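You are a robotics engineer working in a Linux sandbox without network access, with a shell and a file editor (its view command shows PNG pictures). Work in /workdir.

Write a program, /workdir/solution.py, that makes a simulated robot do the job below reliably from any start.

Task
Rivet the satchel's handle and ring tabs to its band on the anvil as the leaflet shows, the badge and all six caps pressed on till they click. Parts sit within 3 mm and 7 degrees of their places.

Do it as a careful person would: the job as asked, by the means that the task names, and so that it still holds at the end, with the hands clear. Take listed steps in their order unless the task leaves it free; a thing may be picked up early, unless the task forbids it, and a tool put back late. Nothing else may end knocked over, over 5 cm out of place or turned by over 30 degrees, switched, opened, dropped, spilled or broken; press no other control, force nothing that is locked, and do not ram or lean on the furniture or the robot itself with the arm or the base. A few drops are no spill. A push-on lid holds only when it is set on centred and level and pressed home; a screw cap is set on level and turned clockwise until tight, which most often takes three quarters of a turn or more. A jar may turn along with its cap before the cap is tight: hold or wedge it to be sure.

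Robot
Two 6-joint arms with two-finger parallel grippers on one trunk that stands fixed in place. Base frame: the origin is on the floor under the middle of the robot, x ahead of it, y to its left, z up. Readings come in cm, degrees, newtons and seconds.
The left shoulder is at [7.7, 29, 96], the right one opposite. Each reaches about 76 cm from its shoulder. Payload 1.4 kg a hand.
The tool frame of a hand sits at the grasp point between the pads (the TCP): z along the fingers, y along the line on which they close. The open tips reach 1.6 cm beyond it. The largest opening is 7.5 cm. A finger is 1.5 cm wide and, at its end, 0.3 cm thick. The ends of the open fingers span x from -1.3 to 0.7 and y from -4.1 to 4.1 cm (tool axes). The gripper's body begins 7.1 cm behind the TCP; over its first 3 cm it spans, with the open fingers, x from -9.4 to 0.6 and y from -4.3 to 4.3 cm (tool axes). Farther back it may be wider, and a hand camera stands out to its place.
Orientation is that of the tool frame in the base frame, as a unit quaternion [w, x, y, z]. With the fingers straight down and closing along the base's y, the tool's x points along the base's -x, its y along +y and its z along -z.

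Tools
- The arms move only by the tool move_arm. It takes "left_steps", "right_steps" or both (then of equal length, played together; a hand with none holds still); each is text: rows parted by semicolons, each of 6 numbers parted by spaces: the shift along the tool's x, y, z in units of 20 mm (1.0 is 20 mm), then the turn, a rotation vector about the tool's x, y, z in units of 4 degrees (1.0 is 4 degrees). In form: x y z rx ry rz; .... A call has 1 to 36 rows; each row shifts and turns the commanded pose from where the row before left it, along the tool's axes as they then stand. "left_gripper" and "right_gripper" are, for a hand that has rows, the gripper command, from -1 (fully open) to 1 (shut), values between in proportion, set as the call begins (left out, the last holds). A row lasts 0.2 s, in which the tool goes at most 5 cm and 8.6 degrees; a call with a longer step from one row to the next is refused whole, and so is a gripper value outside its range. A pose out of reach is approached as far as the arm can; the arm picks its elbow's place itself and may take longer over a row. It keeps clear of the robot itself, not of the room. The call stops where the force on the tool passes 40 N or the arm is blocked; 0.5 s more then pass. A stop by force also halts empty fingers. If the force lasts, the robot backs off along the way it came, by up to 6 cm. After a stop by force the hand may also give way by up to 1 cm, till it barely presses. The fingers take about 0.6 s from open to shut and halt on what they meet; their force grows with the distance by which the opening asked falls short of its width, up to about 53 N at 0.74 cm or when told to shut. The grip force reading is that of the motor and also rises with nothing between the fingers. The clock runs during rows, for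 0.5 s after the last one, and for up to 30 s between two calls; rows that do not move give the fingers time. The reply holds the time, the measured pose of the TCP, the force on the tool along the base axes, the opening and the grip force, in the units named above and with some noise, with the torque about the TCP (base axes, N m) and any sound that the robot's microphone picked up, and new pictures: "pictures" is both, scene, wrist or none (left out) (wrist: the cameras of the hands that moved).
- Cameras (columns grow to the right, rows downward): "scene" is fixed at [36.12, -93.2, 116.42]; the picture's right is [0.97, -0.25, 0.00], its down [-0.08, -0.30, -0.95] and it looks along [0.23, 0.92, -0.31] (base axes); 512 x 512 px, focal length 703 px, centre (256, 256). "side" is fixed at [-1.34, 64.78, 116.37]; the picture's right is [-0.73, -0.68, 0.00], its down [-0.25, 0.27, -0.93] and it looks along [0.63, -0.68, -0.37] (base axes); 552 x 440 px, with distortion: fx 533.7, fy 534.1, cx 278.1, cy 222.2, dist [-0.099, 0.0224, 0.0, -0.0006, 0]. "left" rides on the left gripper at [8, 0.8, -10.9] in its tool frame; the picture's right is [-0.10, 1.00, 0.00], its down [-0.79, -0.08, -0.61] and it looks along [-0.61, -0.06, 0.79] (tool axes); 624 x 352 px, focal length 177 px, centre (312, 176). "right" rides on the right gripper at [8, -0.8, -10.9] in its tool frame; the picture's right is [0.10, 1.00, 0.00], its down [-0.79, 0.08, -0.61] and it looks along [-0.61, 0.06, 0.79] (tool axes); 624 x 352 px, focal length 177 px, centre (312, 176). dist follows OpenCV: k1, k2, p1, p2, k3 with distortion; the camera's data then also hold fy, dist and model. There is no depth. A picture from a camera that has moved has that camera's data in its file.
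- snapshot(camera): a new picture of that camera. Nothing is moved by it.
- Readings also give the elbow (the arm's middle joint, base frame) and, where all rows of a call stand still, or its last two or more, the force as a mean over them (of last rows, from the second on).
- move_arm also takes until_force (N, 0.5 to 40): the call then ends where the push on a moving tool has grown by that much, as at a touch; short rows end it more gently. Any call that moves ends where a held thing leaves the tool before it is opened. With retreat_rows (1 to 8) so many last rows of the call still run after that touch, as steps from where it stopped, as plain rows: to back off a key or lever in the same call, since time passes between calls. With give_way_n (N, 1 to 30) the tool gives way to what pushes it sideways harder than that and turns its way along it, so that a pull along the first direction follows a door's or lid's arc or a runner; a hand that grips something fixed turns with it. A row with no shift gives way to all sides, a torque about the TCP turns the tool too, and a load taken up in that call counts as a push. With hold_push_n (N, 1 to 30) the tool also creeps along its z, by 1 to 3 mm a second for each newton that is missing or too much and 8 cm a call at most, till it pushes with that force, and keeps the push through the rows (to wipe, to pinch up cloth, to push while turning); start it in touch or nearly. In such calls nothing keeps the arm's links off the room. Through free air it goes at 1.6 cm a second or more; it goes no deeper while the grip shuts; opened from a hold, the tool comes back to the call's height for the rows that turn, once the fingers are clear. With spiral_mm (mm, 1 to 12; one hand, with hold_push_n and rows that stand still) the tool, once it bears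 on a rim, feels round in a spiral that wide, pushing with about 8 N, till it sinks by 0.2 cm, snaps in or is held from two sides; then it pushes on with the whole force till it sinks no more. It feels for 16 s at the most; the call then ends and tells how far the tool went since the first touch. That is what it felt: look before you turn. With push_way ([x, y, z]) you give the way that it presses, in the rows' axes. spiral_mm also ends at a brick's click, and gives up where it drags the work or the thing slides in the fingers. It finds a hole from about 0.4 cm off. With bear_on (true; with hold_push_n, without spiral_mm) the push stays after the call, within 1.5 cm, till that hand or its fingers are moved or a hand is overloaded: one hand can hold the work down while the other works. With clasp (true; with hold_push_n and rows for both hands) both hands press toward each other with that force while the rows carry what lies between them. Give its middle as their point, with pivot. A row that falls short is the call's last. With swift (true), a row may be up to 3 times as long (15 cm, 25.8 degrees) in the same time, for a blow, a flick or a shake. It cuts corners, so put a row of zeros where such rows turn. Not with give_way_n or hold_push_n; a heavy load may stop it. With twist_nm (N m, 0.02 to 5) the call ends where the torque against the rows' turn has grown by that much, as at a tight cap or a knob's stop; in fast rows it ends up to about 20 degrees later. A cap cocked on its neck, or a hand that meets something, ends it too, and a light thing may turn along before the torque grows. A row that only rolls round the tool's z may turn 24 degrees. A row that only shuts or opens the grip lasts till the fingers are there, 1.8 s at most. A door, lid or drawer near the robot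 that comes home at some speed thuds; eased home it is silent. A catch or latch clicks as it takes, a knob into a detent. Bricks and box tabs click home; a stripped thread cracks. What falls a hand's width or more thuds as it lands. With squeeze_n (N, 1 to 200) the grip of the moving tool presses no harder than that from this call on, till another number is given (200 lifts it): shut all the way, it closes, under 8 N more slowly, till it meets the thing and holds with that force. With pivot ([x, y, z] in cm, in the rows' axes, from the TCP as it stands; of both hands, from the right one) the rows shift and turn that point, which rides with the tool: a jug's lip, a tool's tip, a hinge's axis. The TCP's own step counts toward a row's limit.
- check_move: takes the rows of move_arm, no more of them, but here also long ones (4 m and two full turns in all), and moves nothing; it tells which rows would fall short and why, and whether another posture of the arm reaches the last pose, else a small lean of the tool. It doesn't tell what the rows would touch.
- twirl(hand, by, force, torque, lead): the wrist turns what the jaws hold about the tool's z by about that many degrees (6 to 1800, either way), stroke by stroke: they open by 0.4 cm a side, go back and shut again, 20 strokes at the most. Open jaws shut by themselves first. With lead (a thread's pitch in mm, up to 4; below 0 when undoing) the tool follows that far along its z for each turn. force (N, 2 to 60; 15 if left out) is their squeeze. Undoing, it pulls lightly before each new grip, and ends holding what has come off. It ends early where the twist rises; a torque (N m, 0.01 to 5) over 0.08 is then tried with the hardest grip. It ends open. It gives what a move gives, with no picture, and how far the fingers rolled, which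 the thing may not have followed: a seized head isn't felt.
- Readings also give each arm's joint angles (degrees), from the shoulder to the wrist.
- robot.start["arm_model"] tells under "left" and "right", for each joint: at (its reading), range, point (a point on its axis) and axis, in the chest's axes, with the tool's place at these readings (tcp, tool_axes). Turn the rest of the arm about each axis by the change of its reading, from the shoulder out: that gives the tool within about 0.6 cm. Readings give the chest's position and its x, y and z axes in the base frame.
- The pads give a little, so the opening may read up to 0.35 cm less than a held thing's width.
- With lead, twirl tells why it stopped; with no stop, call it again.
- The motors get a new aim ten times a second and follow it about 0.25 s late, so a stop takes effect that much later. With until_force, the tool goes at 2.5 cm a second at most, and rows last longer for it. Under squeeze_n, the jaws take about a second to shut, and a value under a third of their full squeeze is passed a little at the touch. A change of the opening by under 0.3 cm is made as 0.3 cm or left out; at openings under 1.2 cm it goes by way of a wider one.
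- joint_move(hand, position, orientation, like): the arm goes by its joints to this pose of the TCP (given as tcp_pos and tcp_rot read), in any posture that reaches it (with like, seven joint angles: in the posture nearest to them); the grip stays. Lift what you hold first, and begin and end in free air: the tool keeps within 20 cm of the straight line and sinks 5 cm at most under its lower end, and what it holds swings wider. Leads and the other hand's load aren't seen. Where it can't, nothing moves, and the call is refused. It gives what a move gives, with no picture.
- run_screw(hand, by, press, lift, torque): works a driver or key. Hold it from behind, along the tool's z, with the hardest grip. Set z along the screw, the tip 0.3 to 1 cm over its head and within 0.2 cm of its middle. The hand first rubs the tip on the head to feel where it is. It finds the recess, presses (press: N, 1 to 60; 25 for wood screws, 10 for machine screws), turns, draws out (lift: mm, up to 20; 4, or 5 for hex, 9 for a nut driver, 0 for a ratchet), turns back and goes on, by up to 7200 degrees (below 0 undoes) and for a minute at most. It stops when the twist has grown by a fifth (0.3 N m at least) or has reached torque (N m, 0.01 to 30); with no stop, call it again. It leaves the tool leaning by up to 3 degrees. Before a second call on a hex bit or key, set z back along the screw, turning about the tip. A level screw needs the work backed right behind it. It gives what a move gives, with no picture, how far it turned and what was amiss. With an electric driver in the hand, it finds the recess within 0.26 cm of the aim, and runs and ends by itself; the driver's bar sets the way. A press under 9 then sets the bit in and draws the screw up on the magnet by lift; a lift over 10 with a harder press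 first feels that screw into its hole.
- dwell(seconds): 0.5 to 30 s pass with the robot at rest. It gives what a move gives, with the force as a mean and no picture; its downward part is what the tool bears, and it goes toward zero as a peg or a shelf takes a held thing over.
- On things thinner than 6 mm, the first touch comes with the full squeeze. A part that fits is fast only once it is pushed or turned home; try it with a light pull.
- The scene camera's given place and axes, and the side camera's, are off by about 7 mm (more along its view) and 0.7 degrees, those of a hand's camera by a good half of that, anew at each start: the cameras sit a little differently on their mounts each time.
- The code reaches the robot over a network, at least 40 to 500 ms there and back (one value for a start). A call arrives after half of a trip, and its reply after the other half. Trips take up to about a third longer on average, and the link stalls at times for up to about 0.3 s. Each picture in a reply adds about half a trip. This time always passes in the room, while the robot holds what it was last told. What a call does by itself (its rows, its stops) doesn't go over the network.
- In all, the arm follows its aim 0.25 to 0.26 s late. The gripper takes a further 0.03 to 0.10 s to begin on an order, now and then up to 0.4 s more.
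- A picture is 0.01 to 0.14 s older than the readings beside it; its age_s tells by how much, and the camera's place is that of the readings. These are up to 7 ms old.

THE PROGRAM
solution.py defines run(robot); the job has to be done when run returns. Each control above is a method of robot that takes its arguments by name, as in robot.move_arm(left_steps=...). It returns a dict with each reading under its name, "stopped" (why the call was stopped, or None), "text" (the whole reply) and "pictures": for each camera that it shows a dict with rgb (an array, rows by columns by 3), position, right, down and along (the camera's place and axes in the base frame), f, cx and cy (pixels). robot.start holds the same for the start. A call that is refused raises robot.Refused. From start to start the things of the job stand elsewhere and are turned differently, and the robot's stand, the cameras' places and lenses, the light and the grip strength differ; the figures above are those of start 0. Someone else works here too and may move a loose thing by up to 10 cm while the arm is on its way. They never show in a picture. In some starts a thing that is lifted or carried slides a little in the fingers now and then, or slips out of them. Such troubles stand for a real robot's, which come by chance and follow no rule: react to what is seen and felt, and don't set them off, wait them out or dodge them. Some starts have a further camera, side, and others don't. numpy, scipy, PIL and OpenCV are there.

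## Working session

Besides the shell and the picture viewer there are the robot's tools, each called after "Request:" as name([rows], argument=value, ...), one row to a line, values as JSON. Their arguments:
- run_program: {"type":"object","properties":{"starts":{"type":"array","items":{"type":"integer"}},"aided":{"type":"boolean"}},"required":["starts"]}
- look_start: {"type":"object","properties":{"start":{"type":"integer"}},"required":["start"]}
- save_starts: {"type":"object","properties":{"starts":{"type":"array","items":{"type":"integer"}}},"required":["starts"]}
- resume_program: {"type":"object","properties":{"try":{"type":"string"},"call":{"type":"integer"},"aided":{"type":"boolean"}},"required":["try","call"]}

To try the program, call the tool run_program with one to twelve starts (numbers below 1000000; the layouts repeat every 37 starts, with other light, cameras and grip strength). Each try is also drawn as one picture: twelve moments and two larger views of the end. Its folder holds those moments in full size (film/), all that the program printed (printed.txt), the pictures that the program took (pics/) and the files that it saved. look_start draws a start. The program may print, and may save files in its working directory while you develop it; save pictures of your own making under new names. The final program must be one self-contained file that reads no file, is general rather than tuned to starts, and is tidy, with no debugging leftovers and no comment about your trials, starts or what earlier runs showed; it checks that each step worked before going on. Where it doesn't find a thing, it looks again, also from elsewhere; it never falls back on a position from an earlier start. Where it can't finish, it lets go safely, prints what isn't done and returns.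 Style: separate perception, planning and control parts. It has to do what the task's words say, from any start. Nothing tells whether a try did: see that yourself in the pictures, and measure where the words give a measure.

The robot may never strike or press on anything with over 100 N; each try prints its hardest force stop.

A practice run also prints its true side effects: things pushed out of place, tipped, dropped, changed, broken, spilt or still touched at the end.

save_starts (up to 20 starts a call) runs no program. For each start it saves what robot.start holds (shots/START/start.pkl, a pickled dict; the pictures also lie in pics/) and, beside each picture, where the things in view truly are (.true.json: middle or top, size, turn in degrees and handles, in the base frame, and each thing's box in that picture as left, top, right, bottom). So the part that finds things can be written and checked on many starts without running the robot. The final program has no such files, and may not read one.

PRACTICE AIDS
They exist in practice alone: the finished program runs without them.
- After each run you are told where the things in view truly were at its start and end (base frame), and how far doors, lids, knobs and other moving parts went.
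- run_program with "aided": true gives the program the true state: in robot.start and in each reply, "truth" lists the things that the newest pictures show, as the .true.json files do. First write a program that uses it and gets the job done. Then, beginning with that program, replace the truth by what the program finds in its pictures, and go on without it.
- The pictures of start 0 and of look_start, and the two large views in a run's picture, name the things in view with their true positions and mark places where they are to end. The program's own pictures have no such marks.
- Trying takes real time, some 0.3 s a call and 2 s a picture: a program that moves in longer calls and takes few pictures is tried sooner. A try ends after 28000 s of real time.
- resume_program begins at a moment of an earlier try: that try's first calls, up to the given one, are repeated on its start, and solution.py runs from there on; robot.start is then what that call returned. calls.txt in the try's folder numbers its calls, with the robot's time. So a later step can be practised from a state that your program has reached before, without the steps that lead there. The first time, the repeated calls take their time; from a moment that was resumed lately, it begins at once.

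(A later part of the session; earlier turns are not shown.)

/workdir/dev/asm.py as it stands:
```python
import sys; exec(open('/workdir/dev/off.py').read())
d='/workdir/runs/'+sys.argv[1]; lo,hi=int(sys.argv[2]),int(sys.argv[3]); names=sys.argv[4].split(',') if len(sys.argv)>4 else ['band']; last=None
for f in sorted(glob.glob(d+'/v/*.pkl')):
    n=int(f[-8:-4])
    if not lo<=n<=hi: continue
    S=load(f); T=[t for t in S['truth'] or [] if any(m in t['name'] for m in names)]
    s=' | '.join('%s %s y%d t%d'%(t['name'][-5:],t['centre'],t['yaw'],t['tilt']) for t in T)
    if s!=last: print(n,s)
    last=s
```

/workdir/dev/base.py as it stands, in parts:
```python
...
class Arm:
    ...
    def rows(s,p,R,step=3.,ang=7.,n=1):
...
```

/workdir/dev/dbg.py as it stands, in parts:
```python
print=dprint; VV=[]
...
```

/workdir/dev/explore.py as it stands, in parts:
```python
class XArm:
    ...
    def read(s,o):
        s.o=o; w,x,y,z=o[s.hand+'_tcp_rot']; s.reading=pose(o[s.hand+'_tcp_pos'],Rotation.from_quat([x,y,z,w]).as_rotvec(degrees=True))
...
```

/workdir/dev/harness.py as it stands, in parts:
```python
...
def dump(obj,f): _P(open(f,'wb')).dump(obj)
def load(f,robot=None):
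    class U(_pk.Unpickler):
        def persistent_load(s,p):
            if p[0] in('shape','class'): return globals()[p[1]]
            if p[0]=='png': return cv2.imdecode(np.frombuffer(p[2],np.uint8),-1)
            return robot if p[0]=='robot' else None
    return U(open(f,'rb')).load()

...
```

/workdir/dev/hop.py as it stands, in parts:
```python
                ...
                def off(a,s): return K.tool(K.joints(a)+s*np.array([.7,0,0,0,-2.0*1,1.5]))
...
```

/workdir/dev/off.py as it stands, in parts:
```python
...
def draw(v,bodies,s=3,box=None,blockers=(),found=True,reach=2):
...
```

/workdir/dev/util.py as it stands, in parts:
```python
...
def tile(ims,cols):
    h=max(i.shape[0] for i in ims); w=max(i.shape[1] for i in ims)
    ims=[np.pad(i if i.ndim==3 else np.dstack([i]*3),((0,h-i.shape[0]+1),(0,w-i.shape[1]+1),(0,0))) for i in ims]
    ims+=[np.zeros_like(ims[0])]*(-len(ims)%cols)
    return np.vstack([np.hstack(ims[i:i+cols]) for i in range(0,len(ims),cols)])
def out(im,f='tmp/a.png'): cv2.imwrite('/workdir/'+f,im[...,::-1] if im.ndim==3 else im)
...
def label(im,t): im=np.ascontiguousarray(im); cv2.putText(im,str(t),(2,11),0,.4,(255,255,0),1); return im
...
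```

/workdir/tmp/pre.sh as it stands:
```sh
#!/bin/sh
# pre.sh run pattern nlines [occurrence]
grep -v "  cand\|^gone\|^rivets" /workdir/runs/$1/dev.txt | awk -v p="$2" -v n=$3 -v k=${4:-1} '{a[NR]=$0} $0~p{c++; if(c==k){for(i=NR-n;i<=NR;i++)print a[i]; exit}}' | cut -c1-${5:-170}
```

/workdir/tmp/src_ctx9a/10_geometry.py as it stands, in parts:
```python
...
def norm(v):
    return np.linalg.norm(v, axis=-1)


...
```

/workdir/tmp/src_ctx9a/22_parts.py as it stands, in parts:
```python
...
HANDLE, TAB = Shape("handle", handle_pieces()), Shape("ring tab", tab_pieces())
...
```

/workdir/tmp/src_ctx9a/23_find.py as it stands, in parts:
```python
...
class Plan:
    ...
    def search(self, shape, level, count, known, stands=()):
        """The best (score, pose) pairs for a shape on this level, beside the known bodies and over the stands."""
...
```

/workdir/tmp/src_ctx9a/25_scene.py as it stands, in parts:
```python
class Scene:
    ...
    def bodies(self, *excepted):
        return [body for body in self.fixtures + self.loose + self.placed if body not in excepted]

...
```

```bash
cd /workdir && cat > tmp/res.py <<'E'
import glob,sys,re,numpy as np
kind=sys.argv[1]; rows=[]
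for d in sorted(sum([glob.glob('/workdir/runs/%s_start*'%r) for r in sys.argv[2:]],[])):
    for l in open(d+'/dev.txt'):
        if l.startswith(' RESULT '+kind):
            m=re.search(r'q (\S+) \[(.*?)\] (?:T \[(.*?)\] y(\S+) t(\d+)|None) call (\d+)',l); tw=np.array(m[2].split(),float)
            rows.append((d[-11:].strip('/'),int(m[6]),float(m[1]),np.hypot(*tw[:2]),tw[2],np.hypot(*tw[3:5]),tw[5],float(m[3].split(',')[2]) if m[3] else -1,int(m[5] or -1)))
R=np.array([r[2:] for r in rows]); print(len(R),'median',np.median(R,0).round(2),'p90',np.percentile(R,90,axis=0).round(2))
for r in rows:
    if kind!='post' or r[2]<.55 or r[3]>.2 or abs(r[4])>.15 or r[5]>4.5 or r[8]>0: print('%s@%d q%.2f xy%.2f z%.2f tilt%.1f yaw%.1f | T z%.1f t%d'%r)
E
python3 tmp/res.py post 040 042 | awk '{printf "%s%s", $0, (NR%2?"  ||  ":"\n")}'; echo; for k in strip band ring handle cap; do echo $k; python3 tmp/res.py $k 040 042| awk '{printf "%s%s", $0, (NR%2?"  ||  ":"\n")}'; echo; done
```

```text
330 median [8.10e-01 7.00e-02 3.00e-02 1.77e+00 0.00e+00 7.72e+01 0.00e+00] p90 [ 0.9   0.16  0.09  5.29  0.   77.2   0.  ]  ||  040_start1@177 q0.72 xy0.06 z-0.00 tilt5.2 yaw0.0 | T z77.2 t0
040_start1@177 q0.11 xy0.27 z1.07 tilt18.6 yaw0.6 | T z77.2 t0  ||  040_start13@130 q0.62 xy0.16 z0.18 tilt4.6 yaw-0.0 | T z77.2 t0
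040_start16@211 q0.80 xy0.15 z0.12 tilt4.8 yaw-0.0 | T z77.2 t0  ||  040_start16@318 q0.70 xy0.16 z0.12 tilt5.6 yaw-0.0 | T z77.2 t0
042_start0@144 q0.50 xy0.13 z0.05 tilt2.6 yaw0.0 | T z77.2 t0  ||  042_start0@249 q0.60 xy0.17 z0.06 tilt5.0 yaw0.0 | T z77.2 t0
042_start0@503 q0.77 xy0.23 z0.08 tilt7.0 yaw0.0 | T z77.2 t0  ||  042_start0@528 q0.67 xy0.17 z0.05 tilt4.9 yaw0.0 | T z77.2 t0
042_start0@528 q0.81 xy0.04 z0.03 tilt8.0 yaw0.0 | T z77.2 t0  ||  042_start0@561 q0.71 xy0.15 z0.05 tilt4.8 yaw0.0 | T z77.2 t0
042_start0@561 q0.83 xy0.13 z0.04 tilt12.4 yaw-0.0 | T z77.3 t12  ||  042_start0@589 q0.74 xy0.19 z0.07 tilt6.3 yaw0.0 | T z77.2 t0
042_start0@589 q0.85 xy0.07 z0.02 tilt7.9 yaw-0.0 | T z77.2 t0  ||  042_start0@614 q0.74 xy0.03 z0.04 tilt8.8 yaw-0.0 | T z77.2 t0
042_start0@647 q0.73 xy0.17 z0.05 tilt5.4 yaw0.0 | T z77.2 t0  ||  042_start0@769 q0.67 xy0.07 z0.02 tilt5.2 yaw-0.0 | T z77.2 t0
042_start16@145 q0.49 xy0.30 z0.09 tilt8.0 yaw-0.0 | T z77.2 t0  ||  042_start16@145 q0.58 xy0.35 z0.06 tilt2.6 yaw-0.0 | T z77.2 t0
042_start16@283 q0.72 xy0.10 z0.16 tilt0.9 yaw-0.0 | T z77.2 t0  ||  042_start2@187 q0.51 xy0.04 z0.03 tilt0.8 yaw0.0 | T z77.2 t0
042_start2@271 q0.52 xy0.13 z0.08 tilt3.3 yaw0.0 | T z77.2 t0  ||  042_start2@271 q0.53 xy0.09 z0.04 tilt1.8 yaw0.0 | T z77.2 t0
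042_start2@357 q0.49 xy0.02 z0.03 tilt2.0 yaw-0.0 | T z77.2 t0  ||  042_start2@452 q0.45 xy0.02 z0.08 tilt1.2 yaw-0.0 | T z77.2 t0
042_start2@452 q0.54 xy0.06 z0.15 tilt4.1 yaw0.0 | T z77.2 t0  ||  042_start2@452 q0.42 xy0.08 z0.09 tilt1.3 yaw0.0 | T z77.2 t0
042_start21@332 q0.60 xy0.33 z0.10 tilt8.2 yaw-0.0 | T z77.2 t0  ||  042_start21@332 q0.63 xy0.19 z0.12 tilt5.3 yaw0.0 | T z77.2 t0
042_start21@332 q0.54 xy0.25 z0.26 tilt5.1 yaw0.0 | T z77.2 t0  ||  042_start21@399 q0.77 xy0.07 z0.01 tilt7.3 yaw-0.0 | T z77.2 t0
042_start21@515 q0.61 xy0.29 z0.12 tilt4.8 yaw-0.0 | T z77.2 t0  ||  042_start21@540 q0.75 xy0.05 z0.02 tilt7.8 yaw-0.0 | T z77.2 t0
042_start21@572 q0.70 xy0.05 z0.02 tilt7.3 yaw-0.0 | T z77.2 t0  ||  042_start21@621 q0.69 xy0.11 z0.04 tilt7.2 yaw-0.0 | T z77.2 t0
042_start21@646 q0.65 xy0.07 z0.01 tilt5.5 yaw-0.0 | T z77.2 t0  ||  042_start21@789 q0.62 xy0.35 z0.12 tilt8.3 yaw0.0 | T z77.2 t0
042_start21@789 q0.58 xy0.22 z0.27 tilt9.5 yaw0.0 | T z77.2 t0  ||  042_start21@843 q0.63 xy0.24 z0.16 tilt9.2 yaw-0.0 | T z77.3 t13
042_start21@843 q0.61 xy0.21 z0.33 tilt7.6 yaw0.0 | T z77.2 t0  ||  042_start21@843 q0.45 xy0.13 z-0.00 tilt7.6 yaw0.0 | T z77.2 t0
042_start25@246 q0.98 xy0.23 z-0.10 tilt1.1 yaw0.0 | T z77.2 t0  ||  042_start25@415 q0.75 xy0.16 z0.05 tilt7.0 yaw0.0 | T z77.2 t0
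042_start25@445 q0.62 xy0.24 z0.06 tilt4.6 yaw-0.0 | T z77.2 t0  ||  042_start3@204 q0.54 xy0.06 z0.05 tilt0.9 yaw-0.0 | T z77.2 t0
042_start31@848 q0.74 xy0.07 z0.08 tilt6.3 yaw-0.0 | T z77.2 t0  ||  042_start31@855 q0.61 xy0.11 z0.02 tilt4.6 yaw0.0 | T z77.2 t0
042_start31@870 q0.68 xy0.10 z0.02 tilt4.9 yaw0.0 | T z77.2 t0  ||  042_start31@885 q0.60 xy0.12 z0.02 tilt5.3 yaw0.0 | T z77.2 t0
042_start4@233 q0.49 xy0.10 z-0.03 tilt5.6 yaw0.0 | T z77.2 t0  ||  042_start4@233 q0.50 xy0.04 z-0.01 tilt7.1 yaw-0.0 | T z77.2 t0
042_start4@233 q0.40 xy0.10 z0.07 tilt5.8 yaw0.0 | T z77.2 t0  ||  042_start4@257 q0.65 xy0.08 z0.08 tilt5.3 yaw0.0 | T z77.2 t0
042_start4@331 q0.40 xy0.13 z-0.01 tilt0.7 yaw0.0 | T z77.2 t0  ||  042_start4@331 q0.51 xy0.28 z0.05 tilt5.4 yaw-0.0 | T z77.2 t0
042_start4@353 q0.50 xy0.14 z0.12 tilt6.5 yaw-0.0 | T z77.2 t0  ||  042_start4@353 q0.44 xy0.11 z0.00 tilt7.1 yaw-0.0 | T z77.2 t0
042_start4@353 q0.41 xy0.09 z-0.01 tilt3.7 yaw-0.0 | T z77.2 t0  ||  042_start4@408 q0.54 xy0.04 z0.01 tilt1.0 yaw0.0 | T z77.2 t0
042_start4@408 q0.62 xy0.22 z0.05 tilt3.9 yaw0.0 | T z77.2 t0  ||  042_start5@123 q0.67 xy0.04 z0.08 tilt5.0 yaw-0.0 | T z77.2 t0
042_start5@265 q0.56 xy0.08 z0.06 tilt5.4 yaw0.0 | T z77.2 t0  ||  042_start5@272 q0.82 xy0.07 z0.02 tilt5.1 yaw-0.0 | T z77.2 t0
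042_start8@356 q0.63 xy0.07 z0.03 tilt4.6 yaw-0.0 | T z77.2 t0  ||  042_start8@474 q0.53 xy0.09 z0.04 tilt4.6 yaw0.0 | T z77.2 t0
042_start8@474 q0.58 xy0.05 z0.01 tilt7.2 yaw0.0 | T z77.2 t0  ||  042_start8@635 q0.62 xy0.09 z0.04 tilt4.9 yaw0.0 | T z77.2 t0
042_start8@822 q0.79 xy0.06 z-0.03 tilt6.3 yaw-0.0 | T z77.2 t0  ||  
strip
20 median [ 8.30e-01  9.00e-02 -0.00e+00  2.04e+00  6.00e-02  7.67e+01  0.00e+00] p90 [ 0.89  0.23  0.11  3.09  0.28 76.7   0.  ]  ||  040_start0@356 q0.93 xy0.04 z-0.05 tilt0.5 yaw0.2 | T z76.7 t0
040_start1@314 q0.86 xy0.09 z-0.02 tilt2.0 yaw0.0 | T z76.7 t0  ||  040_start13@265 q0.93 xy0.06 z-0.00 tilt0.4 yaw0.2 | T z76.7 t0
040_start2@343 q0.86 xy0.04 z-0.03 tilt1.1 yaw0.4 | T z76.7 t0  ||  040_start3@303 q0.88 xy0.14 z0.02 tilt1.5 yaw0.3 | T z76.7 t0
040_start4@286 q0.88 xy0.11 z0.01 tilt2.2 yaw-0.0 | T z76.7 t0  ||  040_start5@288 q0.83 xy0.14 z0.02 tilt1.9 yaw0.1 | T z76.7 t0
040_start8@265 q0.88 xy0.03 z-0.13 tilt0.8 yaw0.1 | T z76.7 t0  ||  040_start9@229 q0.86 xy0.02 z0.02 tilt2.1 yaw-0.1 | T z76.7 t0
042_start0@800 q0.67 xy0.21 z-0.08 tilt0.3 yaw-0.8 | T z76.7 t0  ||  042_start0@880 q0.69 xy0.06 z-0.02 tilt2.1 yaw0.1 | T z76.7 t0
042_start16@360 q0.69 xy0.03 z0.11 tilt2.7 yaw0.4 | T z76.7 t0  ||  042_start2@480 q0.73 xy0.08 z0.04 tilt2.3 yaw-0.4 | T z76.7 t0
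042_start25@524 q0.68 xy0.24 z0.05 tilt3.1 yaw-0.2 | T z76.7 t0  ||  042_start3@290 q0.88 xy0.11 z-0.05 tilt0.9 yaw0.1 | T z76.7 t0
042_start4@447 q0.83 xy0.09 z-0.05 tilt0.5 yaw0.1 | T z76.7 t0  ||  042_start5@240 q0.76 xy0.33 z0.15 tilt3.6 yaw-0.7 | T z76.7 t0
042_start5@303 q0.76 xy0.23 z0.12 tilt3.4 yaw-0.2 | T z76.7 t0  ||  042_start8@879 q0.82 xy0.05 z-0.01 tilt2.7 yaw0.1 | T z76.7 t0
042_start9@404 q0.78 xy0.18 z-0.05 tilt2.4 yaw-0.2 | T z76.7 t0  ||  
band
17 median [ 7.90e-01  9.00e-02 -4.00e-02  7.30e-01 -4.00e-02  7.69e+01  0.00e+00] p90 [ 0.88  0.19  0.    1.47  0.28 76.9   0.  ]  ||  040_start0@387 q0.79 xy0.01 z-0.04 tilt2.2 yaw-0.0 | T z76.9 t0
040_start1@344 q0.76 xy0.09 z-0.01 tilt0.8 yaw-0.4 | T z76.9 t0  ||  040_start13@297 q0.84 xy0.10 z-0.04 tilt1.0 yaw-0.2 | T z76.9 t0
040_start2@375 q0.81 xy0.04 z-0.07 tilt0.8 yaw-0.0 | T z76.9 t0  ||  040_start3@331 q0.83 xy0.04 z-0.04 tilt0.9 yaw0.3 | T z76.9 t0
040_start4@317 q0.89 xy0.08 z-0.08 tilt0.3 yaw0.1 | T z76.9 t0  ||  040_start5@319 q0.83 xy0.02 z-0.05 tilt0.9 yaw-0.3 | T z76.9 t0
040_start8@307 q0.66 xy0.08 z-0.03 tilt0.6 yaw-0.2 | T z76.9 t0  ||  040_start9@256 q0.88 xy0.05 z0.01 tilt0.7 yaw0.2 | T z76.9 t0
042_start16@388 q0.78 xy0.10 z0.07 tilt0.4 yaw-0.1 | T z76.9 t0  ||  042_start2@506 q0.79 xy0.13 z-0.01 tilt0.4 yaw0.2 | T z76.9 t0
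042_start25@583 q0.78 xy0.23 z-0.06 tilt0.9 yaw0.6 | T z76.9 t0  ||  042_start25@613 q0.60 xy0.22 z-0.04 tilt0.7 yaw0.2 | T z76.9 t0
042_start3@319 q0.88 xy0.13 z-0.04 tilt0.6 yaw0.3 | T z76.9 t0  ||  042_start4@475 q0.60 xy0.16 z-0.01 tilt2.8 yaw-0.1 | T z76.9 t0
042_start5@332 q0.75 xy0.14 z0.00 tilt0.2 yaw-0.2 | T z76.9 t0  ||  042_start9@430 q0.87 xy0.05 z-0.01 tilt0.1 yaw-0.1 | T z76.9 t0

ring
17 median [ 8.40e-01  7.00e-02  1.00e-02  3.50e-01 -1.60e-01  7.86e+01  0.00e+00] p90 [8.80e-01 1.10e-01 3.00e-02 1.03e+00 9.00e-01 7.86e+01 0.00e+00]  ||  040_start13@526 q0.86 xy0.04 z-0.00 tilt0.2 yaw-0.2 | T z78.6 t0
040_start13@579 q0.88 xy0.04 z0.03 tilt0.3 yaw-0.7 | T z78.6 t0  ||  040_start2@605 q0.81 xy0.03 z-0.00 tilt0.4 yaw-0.5 | T z78.6 t0
040_start2@629 q0.88 xy0.08 z0.02 tilt0.2 yaw0.7 | T z78.6 t0  ||  040_start3@429 q0.86 xy0.05 z-0.00 tilt0.4 yaw-0.1 | T z78.6 t0
040_start3@458 q0.86 xy0.05 z-0.03 tilt0.5 yaw0.2 | T z78.6 t0  ||  040_start8@558 q0.84 xy0.03 z0.02 tilt0.8 yaw0.7 | T z78.6 t0
040_start8@581 q0.76 xy0.04 z0.02 tilt0.5 yaw-1.1 | T z78.6 t0  ||  040_start9@311 q0.90 xy0.10 z-0.01 tilt0.2 yaw-0.7 | T z78.6 t0
040_start9@336 q0.87 xy0.09 z0.03 tilt0.3 yaw-0.5 | T z78.6 t0  ||  042_start16@509 q0.84 xy0.08 z0.01 tilt0.2 yaw-0.2 | T z78.6 t0
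042_start16@556 q0.52 xy0.11 z0.07 tilt1.4 yaw-0.5 | T z78.6 t0  ||  042_start25@829 q0.80 xy0.03 z0.02 tilt0.7 yaw2.8 | T z78.6 t0
042_start3@398 q0.74 xy0.07 z-0.02 tilt0.2 yaw0.8 | T z78.6 t0  ||  042_start3@423 q0.70 xy0.09 z-0.00 tilt0.0 yaw-0.7 | T z78.6 t0
042_start9@568 q0.87 xy0.13 z-0.02 tilt0.4 yaw1.1 | T z78.6 t0  ||  042_start9@592 q0.72 xy0.09 z0.01 tilt1.5 yaw-0.1 | T z78.6 t0

handle
8 median [ 3.40e-01  1.40e-01  4.00e-02  1.58e+00 -2.10e-01  7.97e+01  0.00e+00] p90 [ 0.65  0.19  0.77  5.68  0.14 79.88 14.2 ]  ||  040_start13@613 q0.70 xy0.02 z0.04 tilt0.5 yaw0.2 | T z79.7 t0
040_start2@674 q0.30 xy0.18 z1.25 tilt1.3 yaw-0.2 | T z77.9 t17  ||  040_start3@491 q0.27 xy0.17 z0.43 tilt5.3 yaw-0.2 | T z79.0 t13
040_start8@613 q0.38 xy0.17 z-0.15 tilt6.6 yaw-0.4 | T z79.7 t0  ||  040_start9@365 q0.31 xy0.22 z0.57 tilt4.7 yaw-0.5 | T z80.3 t3
042_start16@584 q0.52 xy0.07 z0.03 tilt0.2 yaw0.1 | T z79.7 t0  ||  042_start3@508 q0.20 xy0.10 z-0.07 tilt1.9 yaw-0.2 | T z79.3 t0
042_start9@623 q0.63 xy0.11 z0.03 tilt0.9 yaw-0.5 | T z79.7 t0  ||  
cap
17 median [ 0.83  0.14 -0.08  4.12  0.   78.    0.  ] p90 [ 9.40e-01  2.00e-01 -2.00e-02  8.76e+00  0.00e+00  7.80e+01  0.00e+00]  ||  040_start13@638 q0.88 xy0.10 z-0.11 tilt2.0 yaw0.0 | T z78.0 t0
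040_start13@664 q0.95 xy0.14 z-0.09 tilt2.9 yaw0.0 | T z78.0 t0  ||  040_start13@691 q0.94 xy0.10 z-0.08 tilt3.3 yaw0.0 | T z78.0 t0
040_start13@720 q0.95 xy0.01 z-0.08 tilt1.8 yaw0.0 | T z78.0 t0  ||  040_start13@775 q0.73 xy0.40 z-0.11 tilt4.1 yaw0.0 | T z78.0 t0
040_start13@803 q0.78 xy0.08 z-0.11 tilt2.7 yaw0.0 | T z78.0 t0  ||  042_start16@640 q0.84 xy0.22 z-0.05 tilt6.5 yaw-0.0 | T z78.0 t0
042_start16@666 q0.91 xy0.02 z-0.07 tilt5.1 yaw-0.0 | T z78.0 t0  ||  042_start16@773 q0.63 xy0.15 z-0.11 tilt9.7 yaw-0.0 | T z78.0 t0
042_start16@804 q0.64 xy0.15 z0.12 tilt10.3 yaw-0.0 | T z78.1 t0  ||  042_start16@824 q0.29 xy0.15 z-0.14 tilt3.4 yaw0.0 | T z76.4 t10
042_start9@674 q0.94 xy0.08 z-0.07 tilt6.3 yaw-0.0 | T z78.0 t0  ||  042_start9@698 q0.94 xy0.04 z-0.07 tilt4.5 yaw-0.0 | T z78.0 t0
042_start9@784 q0.73 xy0.12 z-0.10 tilt5.5 yaw0.0 | T z78.0 t0  ||  042_start9@814 q0.81 xy0.19 z-0.04 tilt3.0 yaw-0.0 | T z78.0 t0
042_start9@848 q0.83 xy0.19 z0.01 tilt2.6 yaw0.0 | T z78.0 t0  ||  042_start9@874 q0.83 xy0.15 z-0.08 tilt8.1 yaw0.0 | T z78.0 t0
```

```bash
cd /workdir && diff tmp/src_ctx8a/30_plan.py src/30_plan.py | grep -A12 -B3 "view_poses\|beyond in" | cut -c1-170; diff tmp/src_ctx8a/26_survey.py src/26_survey.py | cut -c1-150 | head -80; diff tmp/src_ctx8a/25_scene.py src/25_scene.py; grep -n "def look_round" -A14 tmp/src_ctx8a/50_hands.py
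```

```text
>         prospects = self.prospects(layings, rests, fallen_grasps(body), costs)
>         yield from self.transfers(body.pose, layings, grasps, obstacles, prospects)
301c315
<             for yaw in ALL_ROUND for tilt in range(0, 41, 10) for beyond in (1.5, 3.5, 6) for rise in (0, 4)])
---
>             for yaw in ALL_ROUND for tilt in range(-20, 61, 10) for beyond in (1.5, 3.5, 6) for rise in (0, 4)])
82:    def look_round(self, place, count, unsure=()):
83-        """Up to so many near views of a place, from different sides."""
84-        views, self.watch = [], Watch(self.scene, unsure)
85-        for _ in range(count):
86-            options = heapq.merge(*(self.planner.view_poses(arm.eye, place, views, 3 * (arm is not self.arm))
87-                                    for arm in self.arms.values()), key=lambda option: option[0])
88-            for _, eye, target in itertools.islice(options, 30):
89-                if self.can_go(eye, target):
90-                    self.go(target, opening=LOOKING, look=True)
91-                    views.append(self.see())
92-                    break
93-        return views
94-
95-    def pick(self, body, transfer):
96-        arm, grasp = self.use(transfer.eye), transfer.grasp
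```

```bash
cd /workdir && tmp/pre.sh 042_start3 "handle does not go over" 110 1 165 | grep -v "in hand\|ends" | awk '/PLAN handle/{f=1} f' | head -50;  python3 dev/asm.py 042_start3 425 520 band,handle | cut -c1-200
```

```text
PLAN handle at 0.0 cm from handle [63.2 -4.7 74. ]->[46.6  9.2 77.1] right cost 3.1 tilt 38->38 az 90->90 at [ 0.4 -0.4  3.8]
 seen q 0.99 [ 0.09 -0.23  0.01 -0.    0.   -0.51] [0.99] T [64.1, -4.8, 76.7] y89 t0
 at grasp q 0.95 err [ 0.02 -0.03  0.04 -0.3  -0.07  0.01] [0.93 0.62 0.08]
 shut w 1.65 of 1.72 []
   dab [0.28 0.63 0.22] seen [ 0.51  0.87  0.36  2.27 -1.19  0.4 ] h 78.41 [-0.1 -0.2  1.6]
   dab [-0.12 -0.14 -0.47] seen [-0.47  0.29  0.12  9.83  0.92  5.21] h 78.33 [-0.8 -0.5  1.5]
   dab [-0.4  -0.42  0.01] seen [-0.03 -0.55 -0.38  6.58  0.07  4.57] h 77.67 [-1.5 -0.3  5.9]
   dab [-0.35 -0.72  0.04] seen [ -0.37  -2.04   0.59 -10.62  -0.38  -5.41] h 78.63 [-0.8  0.1  4.4]
   dab [ 0.01  0.58 -0.26] seen [ 0.44  2.12 -0.87 12.05 -0.46  7.16] h 77.19 [-0.1  0.3  2.4]
   dab [ 0.42  0.76 -0.25] seen [ 0.55  2.2  -0.53 14.19 -0.53  5.55] h 77.47 [ 0.2 -0.4  1.9]
   dab [-1.52 -2.36 -0.62] seen [-1.05 -1.88 -1.48 -3.11  0.56 -0.42] h 76.42 [-1.  -0.8  6.1]
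TROUBLE the handle does not go over its posts call 456
426  band [47.4, 9.0, 76.9] y-90 t0 | andle [64.1, -4.8, 76.7] y89 t0
431  band [47.4, 9.0, 76.9] y-90 t0 | andle [63.9, -4.9, 76.7] y89 t0
433  band [47.4, 9.0, 76.9] y-90 t0 | andle [47.4, 8.8, 82.4] y90 t3
436  band [47.4, 9.0, 76.9] y-90 t0 | andle [47.4, 9.0, 81.4] y89 t4
438  band [47.4, 9.0, 76.9] y-90 t0 | andle [47.8, 9.8, 81.1] y89 t4
441  band [47.4, 8.9, 76.9] y-90 t0 | andle [47.2, 9.0, 81.0] y90 t5
443  band [47.4, 8.9, 76.9] y-90 t0 | andle [47.3, 9.1, 80.5] y90 t4
444  band [47.5, 8.9, 76.9] y-90 t0 | andle [47.5, 9.2, 80.4] y92 t10
445  band [47.6, 9.1, 77.0] y-90 t1 | andle [47.7, 9.6, 80.8] y93 t16
448  band [47.6, 9.1, 76.9] y-90 t0 | andle [48.1, 10.5, 80.5] y95 t19
450  band [47.6, 9.1, 76.9] y-90 t0 | andle [48.0, 12.5, 80.5] y95 t20
451  band [47.5, 9.1, 76.9] y-90 t0 | andle [48.0, 12.2, 80.8] y88 t19
454  band [47.4, 9.0, 77.0] y-90 t2 | andle [46.9, 9.6, 81.9] y85 t21
456  band [46.8, 9.0, 77.2] y-90 t33 | andle [46.3, 9.1, 80.6] y93 t17
459  band [46.0, 8.7, 76.8] y-90 t81 | andle [60.7, -4.7, 79.2] y93 t13
462  band [46.0, 8.7, 76.8] y-90 t81 | andle [62.2, -4.4, 78.8] y92 t17
471  band [46.0, 8.7, 76.8] y-90 t81 | andle [62.4, -4.4, 76.7] y92 t0
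478  band [46.0, 8.7, 76.8] y-90 t81 | andle [62.6, -4.4, 76.7] y91 t0
480  band [46.0, 8.7, 76.8] y-90 t81 | andle [47.0, 9.2, 82.2] y91 t1
483  band [46.0, 8.7, 76.8] y-90 t80 | andle [47.7, 9.1, 81.4] y90 t1
485  band [45.6, 8.7, 76.8] y-90 t90 | andle [47.9, 9.0, 80.2] y89 t3
486  band [45.6, 8.7, 76.8] y-90 t90 | andle [48.5, 9.2, 80.0] y87 t7
489  band [43.3, 8.7, 74.9] y-90 t174 | andle [47.1, 9.0, 80.7] y90 t4
491  band [43.3, 8.7, 74.9] y-90 t174 | andle [47.0, 8.7, 79.7] y90 t4
494  band [43.3, 8.7, 74.9] y-90 t174 | andle [47.4, 9.3, 81.8] y91 t6
496  band [43.3, 8.7, 74.9] y-90 t174 | andle [48.0, 9.0, 80.3] y88 t7
501  band [43.3, 8.7, 74.9] y-90 t174 | andle [48.0, 9.0, 79.3] y87 t0
511  band [43.3, 8.7, 74.9] y-90 t174 | andle [52.2, 8.7, 75.3] y90 t106
```

```bash
cd /workdir && tmp/pre.sh 042_start3 "handle does not go over" 110 1 165 | awk '/PLAN handle/{f=1} f' | head -30; cat > tmp/b2.py <<'E'
exec(open('/workdir/dev/off.py').read())
ims=[]
for n in map(int,sys.argv[2:]):
    S=load('/workdir/runs/%s/v/%04d.pkl'%(sys.argv[1],n)); v=S['v']; sc=S['sc']
    ims.append(label(draw(v,[S['held']] if S['held'] else [],s=1,blockers=sc.bodies()),n))
out(tile(ims,2))
E
python3 tmp/b2.py 042_start3 431 433 436 438 443 444
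```

```text
PLAN handle at 0.0 cm from handle [63.2 -4.7 74. ]->[46.6  9.2 77.1] right cost 3.1 tilt 38->38 az 90->90 at [ 0.4 -0.4  3.8]
 seen q 0.99 [ 0.09 -0.23  0.01 -0.    0.   -0.51] [0.99] T [64.1, -4.8, 76.7] y89 t0
 at grasp q 0.95 err [ 0.02 -0.03  0.04 -0.3  -0.07  0.01] [0.93 0.62 0.08]
 shut w 1.65 of 1.72 []
  in hand [0.71, 0.71, 0.59, 0.69] [-0.11 -0.01  0.18 -0.22 -2.1   0.86] w 1.65 T-est [ 0.66 -0.08  0.33] t0/2
  in hand [0.77, 0.76, 0.75, 0.63] [-0.05  0.02  0.12  0.13 -1.55  0.54] w 1.65 T-est [ 0.74 -0.09  0.35] t3/1
  in hand [0.73, 0.74, 0.7, 0.73] [-0.03  0.01  0.01  0.13 -0.86  0.1 ] w 1.65 T-est [ 0.77 -0.11  0.26] t4/0
  in hand [0.59, 0.62, 0.57, 0.64] [-0.02  0.01 -0.02 -0.15 -0.5  -0.13] w 1.65 T-est [ 0.81 -0.09  0.26] t4/2
   dab [0.28 0.63 0.22] seen [ 0.51  0.87  0.36  2.27 -1.19  0.4 ] h 78.41 [-0.1 -0.2  1.6]
  in hand [0.78, 0.81, 0.82, 0.77] [-0.09  0.01  0.08  0.01 -1.75 -0.15] w 1.65 T-est [ 0.81 -0.14  0.44] t5/1
  in hand [0.63, 0.67, 0.71, 0.73] [ -0.54  -0.01  -0.52  -0.1  -11.08   0.4 ] w 1.65 T-est [ 1.08  0.09 -0.07] t4/9
   dab [-0.12 -0.14 -0.47] seen [-0.47  0.29  0.12  9.83  0.92  5.21] h 78.33 [-0.8 -0.5  1.5]
    ends [ 0.4   0.46 -1.52 -1.27  0.09  1.73]
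  in hand [0.4, 0.44, 0.53, 0.44] [ 0.26  0.    0.63  0.66 -8.77  0.04] w 1.57 T-est [1.09 0.88 0.32] t10/6
   dab [-0.4  -0.42  0.01] seen [-0.03 -0.55 -0.38  6.58  0.07  4.57] h 77.67 [-1.5 -0.3  5.9]
    ends [ 0.53 -0.5  -1.58 -0.98 -0.7   0.62]
  in hand [0.3, 0.53, 0.52, 0.49] [ 1.31  0.01 -0.39 -0.41 10.79 -0.07] w 1.57 T-est [ 1.49  2.15 -0.23] t16/10
   dab [-0.35 -0.72  0.04] seen [ -0.37  -2.04   0.59 -10.62  -0.38  -5.41] h 78.63 [-0.8  0.1  4.4]
  in hand [0.21, 0.35, 0.29, 0.34] [ 1.47  0.   -0.66 -0.73 11.52  0.71] w 1.54 T-est [ 1.54  3.06 -0.38] t19/10
  in hand [0.21, 0.49, 0.44, 0.4] [ -1.03   0.04   1.14   0.79 -12.26  -0.87] w 1.54 T-est [0.91 1.69 0.94] t20/12
   dab [ 0.01  0.58 -0.26] seen [ 0.44  2.12 -0.87 12.05 -0.46  7.16] h 77.19 [-0.1  0.3  2.4]
    ends [ 1.6   2.5  -2.87 -0.79  1.91  1.09]
  in hand [0.33, 0.61, 0.64, 0.67] [ -0.84   0.02   0.45   0.61 -11.84  -0.14] w 1.54 T-est [1.06 1.5  0.93] t19/14
   dab [ 0.42  0.76 -0.25] seen [ 0.55  2.2  -0.53 14.19 -0.53  5.55] h 77.47 [ 0.2 -0.4  1.9]
  in hand [0.6, 0.58, 0.62, 0.6] [-0.11  0.02  0.11 -0.04  0.09  0.18] w 1.57 T-est [1.2  1.75 0.57] t21/1
  in hand [0.43, 0.57, 0.57, 0.57] [-0.65 -0.02  1.01  0.01  1.2   0.06] w 1.57 T-est [0.71 1.57 1.61] t17/3
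   dab [-1.52 -2.36 -0.62] seen [-1.05 -1.88 -1.48 -3.11  0.56 -0.42] h 76.42 [-1.  -0.8  6.1]
TROUBLE the handle does not go over its posts call 456
```

View /workdir/tmp/a.png

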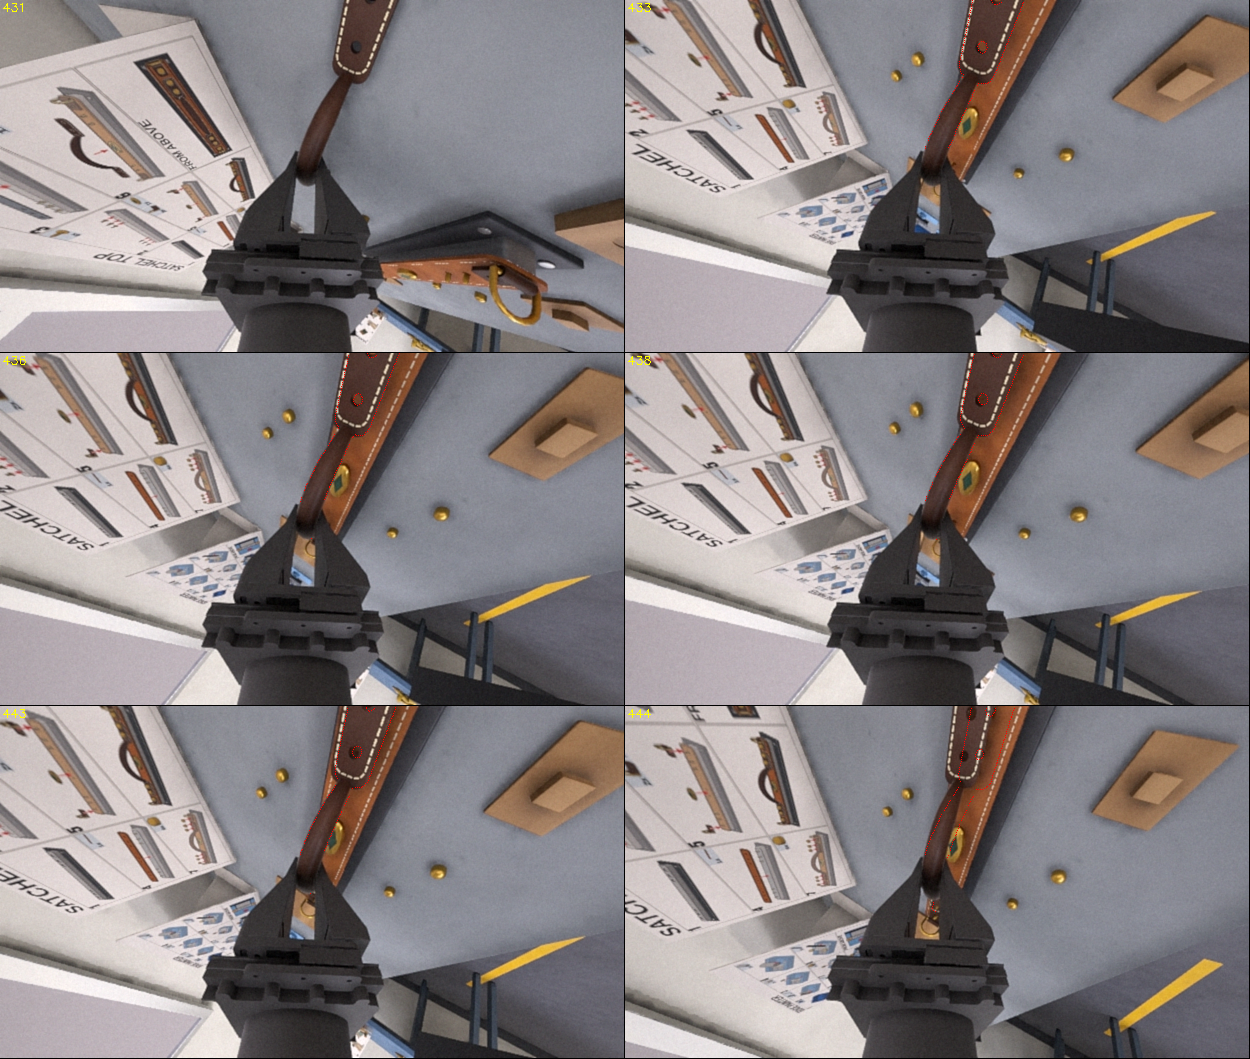

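```bash
cd /workdir && for r in 040_start2 040_start3 040_start8 040_start9 040_start13 042_start9 042_start16; do echo == $r; awk '/PLAN handle/{c++} c==1{print} c==1&&/RESULT handle/{exit}' runs/$r/dev.txt | grep -v "at grasp\|seen q\|ends" | sed 's/ j \[.*//; s/  */ /g; s/\[\([0-9.]*\),[^]]*\]/q\1/' | cut -c1-135 | head -16; done
```

```text
== 040_start2
PLAN handle at 0.0 cm from handle [58.8 9. 73.9]->[46.3 8.9 77.1] left cost 1.1 tilt 29->29 az -75->-84 at [-0.4 -0.2 3.7]
 shut w 1.55 of 1.72 []
 in hand q0.24 [-0.22 -0.01 -1.34 -0.26 9.56 -0.82] w 1.55 T-est [ 1.52 0.04 -1.01] t1/9
 in hand q0.72 [-0.2 -0.02 0.35 0.22 -2.37 -1.37] w 1.55 T-est [ 1.46 -0.06 -0.85] t8/2
 in hand q0.63 [ 0.15 0.03 -0.04 -0.39 2.29 0.27] w 1.55 T-est [ 1.53 0.1 -0.85] t5/2
 in hand q0.64 [-0.08 -0.03 -0.06 -0.16 -0.56 0.05] w 1.55 T-est [ 1.63 0.29 -0.84] t6/2
 dab [ 0.48 -0.61 0.92 0.64 -0.62 0.36] [-1.5 1. 7.6]
 in hand q0.63 [ 0.07 0.01 -0.33 -0.04 1. 0.96] w 1.55 T-est [ 1.69 0.1 -1.07] t6/2
 dab [ 0.26 -0.08 0.87 0.46 -0.08 0.85] [-1.2 0.7 6.6]
 in hand q0.59 [-0.03 -0.03 -0.23 0.68 -0.04 -0.37] w 1.55 T-est [ 1.83 0.03 -1.22] t6/1
 dab [ 0.35 -0.05 0.79 0.36 -0.05 1.24] [-1.2 0.9 8.3]
 in hand q0.55 [ 1.09 -0.03 -0.88 0.98 5.45 -0.86] w 1.55 T-est [ 1.93 -1.19 -1.24] t4/3
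 dab [-0.18 1.12 1.1 0.31 1.16 -0.03] [-0.8 1.2 7.3]
 in hand q0.47 [-0.22 0.02 -0.75 0.97 -1.31 -0.7 ] w 1.55 T-est [ 2.07 -1.46 -1.78] t5/1
 dab [-0.19 1.18 0.92 -0.13 1.19 1.25] [-1.7 3.6 9.6]
 in hand q0.55 [ 0.03 -0.06 0.39 0.67 0.15 -0.32] w 1.55 T-est [ 2.07 -1.23 -1.39] t5/0
== 040_start3
PLAN handle at 0.0 cm from handle [63.3 -4.7 73.9]->[46.6 9.1 77.1] right cost 3.2 tilt 41->41 az 73->74 at [ 0.4 -0.4 3.8]
 shut w 1.61 of 1.72 []
 in hand q0.09 [-0.13 -0. -0.02 -0.11 -0.09 -0.49] w 1.61 T-est [0.98 0.07 0.04] t1/0
 in hand q0.12 [ 1.15 0.04 -1.04 -0.34 4.46 -0.53] w 1.61 T-est [ 1.62 1.46 -0.23] t1/4
 in hand q0.2 [ 0.93 0.01 -0.32 0.04 -4.78 -0.42] w 1.61 T-est [1.78 2.58 0.26] t4/4
 in hand q0.22 [ 1.13 0.04 -0.86 0.21 -6.52 -0.23] w 1.61 T-est [ 2.44 4.08 -0.03] t0/5
 dab [-0.88 -1.58 0.21 0.09 -1.46 -1.6 ] [-0.9 -1.2 0.7]
 in hand q0.32 [ 0.14 0.02 -0.01 -0.09 0.14 -0.22] w 1.61 T-est [ 2.67 4.14 -0.36] t6/0
 dab [ 0.12 -0.04 -0.31 0.18 -0.04 -0.29] [-0.1 -0.5 1.8]
 DABS handle right 2
 RESULT handle at 0.0 cm from q 0.27 [-0.16 -0.06 0.43 0.04 5.27 -0.23] T q49.7 y70 t13 call 491
== 040_start8
PLAN handle at 0.0 cm from handle [52.7 -1.4 74. ]->[41.7 14.5 77.1] left cost 1.0 tilt 31->31 az -70->-86 at [-0.4 -0.1 3.7]
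 shut w 1.53 of 1.72 []
 in hand q0.41 [ 0.82 -0.02 -0.87 -1.2 11.49 0.68] w 1.53 T-est [ 1.04 -1.22 -0.09] t0/11
 in hand q0.72 [-0.09 -0.01 0.3 -0.32 -0.94 -0.43] w 1.53 T-est [ 0.92 -1.14 0.23] t11/0
 in hand q0.55 [-0.56 0.01 -0.37 0.95 6.98 -0.89] w 1.53 T-est [ 0.84 -0.54 -0.35] t9/6
 in hand q0.36 [ 0.2 0.05 -0.94 -0.83 3.61 0.56] w 1.52 T-est [ 0.93 -0.88 -0.86] t3/2
 dab [ 0.25 -0.54 1. 0.48 -0.54 1.2 ] [-0.6 -1.3 5.9]
 in hand q0.66 [ 0.2 -0.04 -0.22 0.58 1.69 0.14] w 1.52 T-est [ 1.02 -1.01 -0.81] t3/1
 dab [0.43 0.33 0.73 0.44 0.33 0.53] [-0.7 1. 7.4]
 in hand q0.39 [ 0.55 -0.08 -0.32 1.24 2.83 -0.83] w 1.53 T-est [ 1.05 -1.39 -0.51] t3/0
 dab [0.3 0.83 0.48 0.44 0.83 0.2 ] [-0.2 2.1 7.6]
 in hand q0.63 [ 0.03 -0.03 -0.09 0.58 0.41 -0.91] w 1.53 T-est [ 1.05 -1.45 -0.5 ] t4/0
 dab [0.16 0.64 0.25 0.37 0.65 0.44] [-0.8 2. 5.9]
 in hand q0.53 [ 0.9 0.02 0.24 -0.71 4.93 1.17] w 1.53 T-est [ 0.97 -1.53 0.37] t4/4
 dab [ 0.44 0.74 0.23 0.98 0.79 -1.07] [-0.6 3.2 6.6]
 in hand q0.21 [-0.17 0.07 -0.3 -1.43 2.92 2.15] w 1.52 T-est [ 1.01 -1.36 0.1 ] t2/4
== 040_start9
PLAN handle at 0.0 cm from handle [55.6 14.1 74. ]->[47. 9.3 77.1] left cost 0.6 tilt 21->21 az -86->-87 at [-0.3 -0.1 3.6]
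 shut w 1.54 of 1.72 []
 in hand q0.71 [ 0.21 -0.01 0.31 -0.27 5.01 -0.75] w 1.54 T-est [ 0.48 -0.44 0.53] t0/4
 in hand q0.88 [ 0.13 0.02 -0.15 -0.09 1.16 -0.6 ] w 1.54 T-est [ 0.45 -0.46 0.4 ] t5/1
 in hand q0.62 [-0.01 -0. 0.09 -0.34 0.67 0.83] w 1.54 T-est [ 0.49 -0.42 0.54] t6/1
 in hand q0.65 [ 0.1 -0.01 -0.24 -0.98 1.79 1.61] w 1.54 T-est [ 0.6 -0.35 0.33] t2/2
 dab [-0.13 -0.01 -0.64 0.18 -0.02 -0.01] [-1. 0. 1.2]
 in hand q0.7 [ 0.08 -0.01 -0.09 -0.13 0.53 -0.01] w 1.54 T-est [ 0.66 -0.34 0.24] t2/0
 dab [ 0.07 -0.07 -0.33 0.17 -0.07 -0.2 ] [ 0.1 -0. 1.3]
 in hand q0.72 [ 0.02 -0. -0.01 0.09 -0.36 -0.1 ] w 1.54 T-est [ 0.64 -0.39 0.22] t2/0
 dab [ 0.09 -0.02 -0.26 0.1 -0.02 -0.44] [-0.1 0.3 1.5]
 DABS handle left 3
 RESULT handle at 0.0 cm from q 0.31 [-0.16 -0.15 0.57 -0.37 4.69 -0.45] T q47.7 y-88 t3 call 365
== 040_start13
PLAN handle at 0.0 cm from handle [50.4 8.2 74. ]->[42.4 4.5 77.1] left cost 0.2 tilt 12->12 az -85->-88 at [-0.2 -0.1 3.6]
 shut w 1.53 of 1.72 []
 in hand q0.9 [ 0.06 0.01 -0.08 0.16 1.2 -0.43] w 1.53 T-est [ 0.14 -0.73 0.08] t0/1
 in hand [0.95] [ 0.02 0. -0.05 -0.07 -0.04 -0.11] w 1.53 T-est [ 0.1 -0.62 -0.01] t1/0
 in hand q0.83 [-0.02 -0. 0.11 0.17 0.35 -0.19] w 1.53 T-est [ 0.05 -0.52 0.12] t1/0
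 in hand q0.91 [ 0.01 -0.01 -0.07 0.1 0.26 -0.07] w 1.53 T-est [ 0.06 -0.54 0.1 ] t1/0
 dab [-0.12 0.1 -0.78 -0.11 0.1 -0.61] [-0.4 0.6 0.6]
 DABS handle left 1
 RESULT handle at 0.0 cm from q 0.70 [ 0.01 -0.02 0.04 -0.06 -0.49 0.25] T q42.4 y90 t0 call 613
== 042_start9
PLAN handle at 0.0 cm from handle [55.6 14.2 74. ]->[47. 9.3 77.1] left cost 0.6 tilt 21->21 az -88->-90 at [-0.3 -0.1 3.6]
 shut w 1.54 of 1.72 []
 in hand [0.95] [ 0.04 0. -0.05 0.31 1.11 -0.17] w 1.54 T-est [ 0.53 -0.59 0.14] t1/1
 in hand q0.84 [ 0.05 -0.01 0.03 0.04 0.58 -0.08] w 1.54 T-est [ 0.52 -0.54 0.11] t1/0
 in hand q0.86 [ 0.06 0. -0.05 -0.03 1.66 0.53] w 1.54 T-est [ 0.53 -0.52 0.17] t1/1
 in hand q0.91 [ 0.04 -0. 0.08 0.07 0.22 -0.29] w 1.54 T-est [ 0.46 -0.49 0.29] t2/0
 dab [-0.03 0.14 -0.53] seen [ 0.06 0.19 -0.67 0.51 0.07 0.19] h 77.49 [ 0.9 -1. 1.8]
 DABS handle left 1
 RESULT handle at 0.0 cm from q 0.63 [-0.08 0.08 0.03 0.02 0.88 -0.54] T q47.6 y-90 t0 call 623
== 042_start16
PLAN handle at 0.0 cm from handle [48.7 5.1 74. ]->[36.8 3.6 77.1] left cost 0.2 tilt 12->12 az -79->-90 at [-0.2 -0.1 3.6]
 shut w 1.54 of 1.72 []
 in hand q0.69 [-0.05 0.04 0.23 -0.25 -1.4 0.4 ] w 1.54 T-est [0.62 0.33 0.38] t2/1
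 in hand q0.71 [-0.03 0.03 0.04 -0.5 -0.6 -0.02] w 1.51 T-est [0.63 0.17 0.26] t2/0
 in hand q0.57 [-0.07 0.02 -0.01 0.13 -2.81 -0.74] w 1.51 T-est [0.66 0.15 0.25] t3/2
 in hand q0.62 [-0.35 0. 0.12 -0.06 -8. -0.25] w 1.51 T-est [ 0.62 -0.03 0.42] t3/8
 dab [ 0.32 -0.05 -0.1 ] seen [ 0.29 -0.34 -0.18 -8.44 -0.32 -0.68] h 77.89 [-0.4 0.4 3.4]
 in hand q0.41 [-0.55 0.01 0.52 -0.8 -4.39 0.2 ] w 1.51 T-est [0.6 0.14 0.82] t3/4
 dab [-0.05 0.08 -0.65] seen [-0.06 -0.24 -1.19 -4.19 -0.51 -0.58] h 76.87 [0.3 0.4 0.1]
 DABS handle left 2
 RESULT handle at 0.0 cm from q 0.52 [-0.02 0.07 0.03 -0.2 0.14 0.09] T q37.4 y90 t0 call 584
```

```bash
cd /workdir && cat > tmp/sl.py <<'E'
exec(open('/workdir/dev/off.py').read())
# true in-hand motion of held parts between pictures
for d in sorted(sum([glob.glob('/workdir/runs/%s_start*'%r) for r in sys.argv[1:]],[])):
    L=open(d+'/dev.txt').read().split('\n'); name=None; k=0; outl=[]; n=0
    import re
    for l in L:
        if l.startswith(('PLAN','RELAY')): name=l.split()[1]; k=0; n+=1
        if l.startswith('LOST'): outl.append('LOST '+name)
        if l.startswith('  in hand') and name not in ('handle',):
            k+=1; m=re.search(r'\[(.*?)\] \[(.*?)\] w (\S+) (?:T-est \[(.*?)\] (\S+))?',l)
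            tw=np.array(m[2].split(),float); te=np.array(m[4].split(),float) if m[4] else np.zeros(3)
            if k in(2,3) and (norm(tw[:3])>.2 or abs(tw[4])>3): outl.append('%s#%d q%s d%s rot%.0f dT%.2f %s'%(name,k,m[1].replace(' ',''),tw[[0,2]],tw[4],norm(te-last),m[5]))
            last=te
    print(d[-11:],n,'; '.join(outl))
E
python3 tmp/sl.py 040 042 | cut -c1-700
```

```text
/040_start0 16 badge#3 q0.94,0.94,1.0,0.94 d[-0.19  0.28] rot-0 dT0.00 None
/040_start1 16 post#2 q0.69,1.0,1.0,0.83 d[-0.72  1.  ] rot-0 dT1.34 t1/0
040_start13 21 ring#2 q0.8,0.88,0.77,0.78 d[ 0.38 -0.18] rot18 dT0.45 t1/18
040_start16 10 post#2 q0.12,1.0,0.89,1.0 d[-0.84 -0.23] rot1 dT1.18 t0/0
/040_start2 15 LOST strip
040_start25 4 
/040_start3 13 strip#2 q0.94,0.94,0.94,0.81 d[0.03 0.38] rot-0 dT0.36 t0/0
040_start31 6 
/040_start4 15 badge#2 q0.73,0.73,0.8,0.73 d[-0.51  0.79] rot-0 dT0.00 None; LOST badge
/040_start5 16 
/040_start8 15 badge#2 q0.92,1.0,0.95,0.96 d[ 0.09 -0.04] rot9 dT0.00 None
/040_start9 12 ring#2 q0.53,0.97,0.92,0.97 d[ 0.9  -0.81] rot25 dT0.83 t27/25; ring#2 q0.93,0.94,0.98,0.93 d[0.04 0.49] rot0 dT0.19 t0/0
/042_start0 20 
/042_start1 10 
042_start16 25 band#2 q0.9,0.89,0.89,0.89 d[-0.11  0.44] rot-6 dT0.29 t8/5; band#3 q0.92,0.89,0.91,0.9 d[ 0.03 -0.23] rot-0 dT0.32 t3/0
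/042_start2 19 
042_start21 19 post#3 q0.25,0.56,0.38,0.0 d[ 0.7  -1.22] rot0 dT1.36 t1/0
042_start25 19 band#3 q0.94 d[0.14 0.23] rot0 dT0.08 t1/1; ring#2 q0.79,0.91,0.86,0.89 d[0.28 0.33] rot22 dT0.87 t0/22; ring#3 q0.83,0.83,0.77,0.74 d[0.24 0.09] rot1 dT0.22 t22/3
/042_start3 14 post#3 q0.55,0.8,0.55,1.0 d[-0.65  1.09] rot-0 dT1.26 t0/0
042_start31 7 
/042_start4 16 
/042_start5 13 
/042_start8 14 
/042_start9 21 
```

```bash
cd /workdir && cat > tmp/h1.py <<'E'
exec(open('/workdir/dev/off.py').read())
import re
def series(run,name='handle',count=3):
    F=sorted(glob.glob('/workdir/runs/%s/v/*.pkl'%run)); 
    for k in range(len(F)//3,len(F)):
        S=load(F[k])
        if S['held'] is not None and S['held'].shape.name==name: break
    return [load(f) for f in F[k-1:k+count-1]]
R=['042_start3','042_start9','042_start16','040_start8','040_start9','040_start13','040_start2','040_start3']
D={r:series(r) for r in R}; dump(D,'/workdir/tmp/H.pkl')
ims=[]
for r,Ss in D.items():
    v=Ss[0]['v']; b=[b for b in Ss[0]['sc'].loose if b.shape is HANDLE][0]
    ims.append(draw(v,[b],s=3,box=(262,0,412,190)))
out(tile(ims[:6],3))
E
time python3 tmp/h1.py
```

```text
real	0m5.000s
user	0m4.831s
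sys	0m0.238s
```

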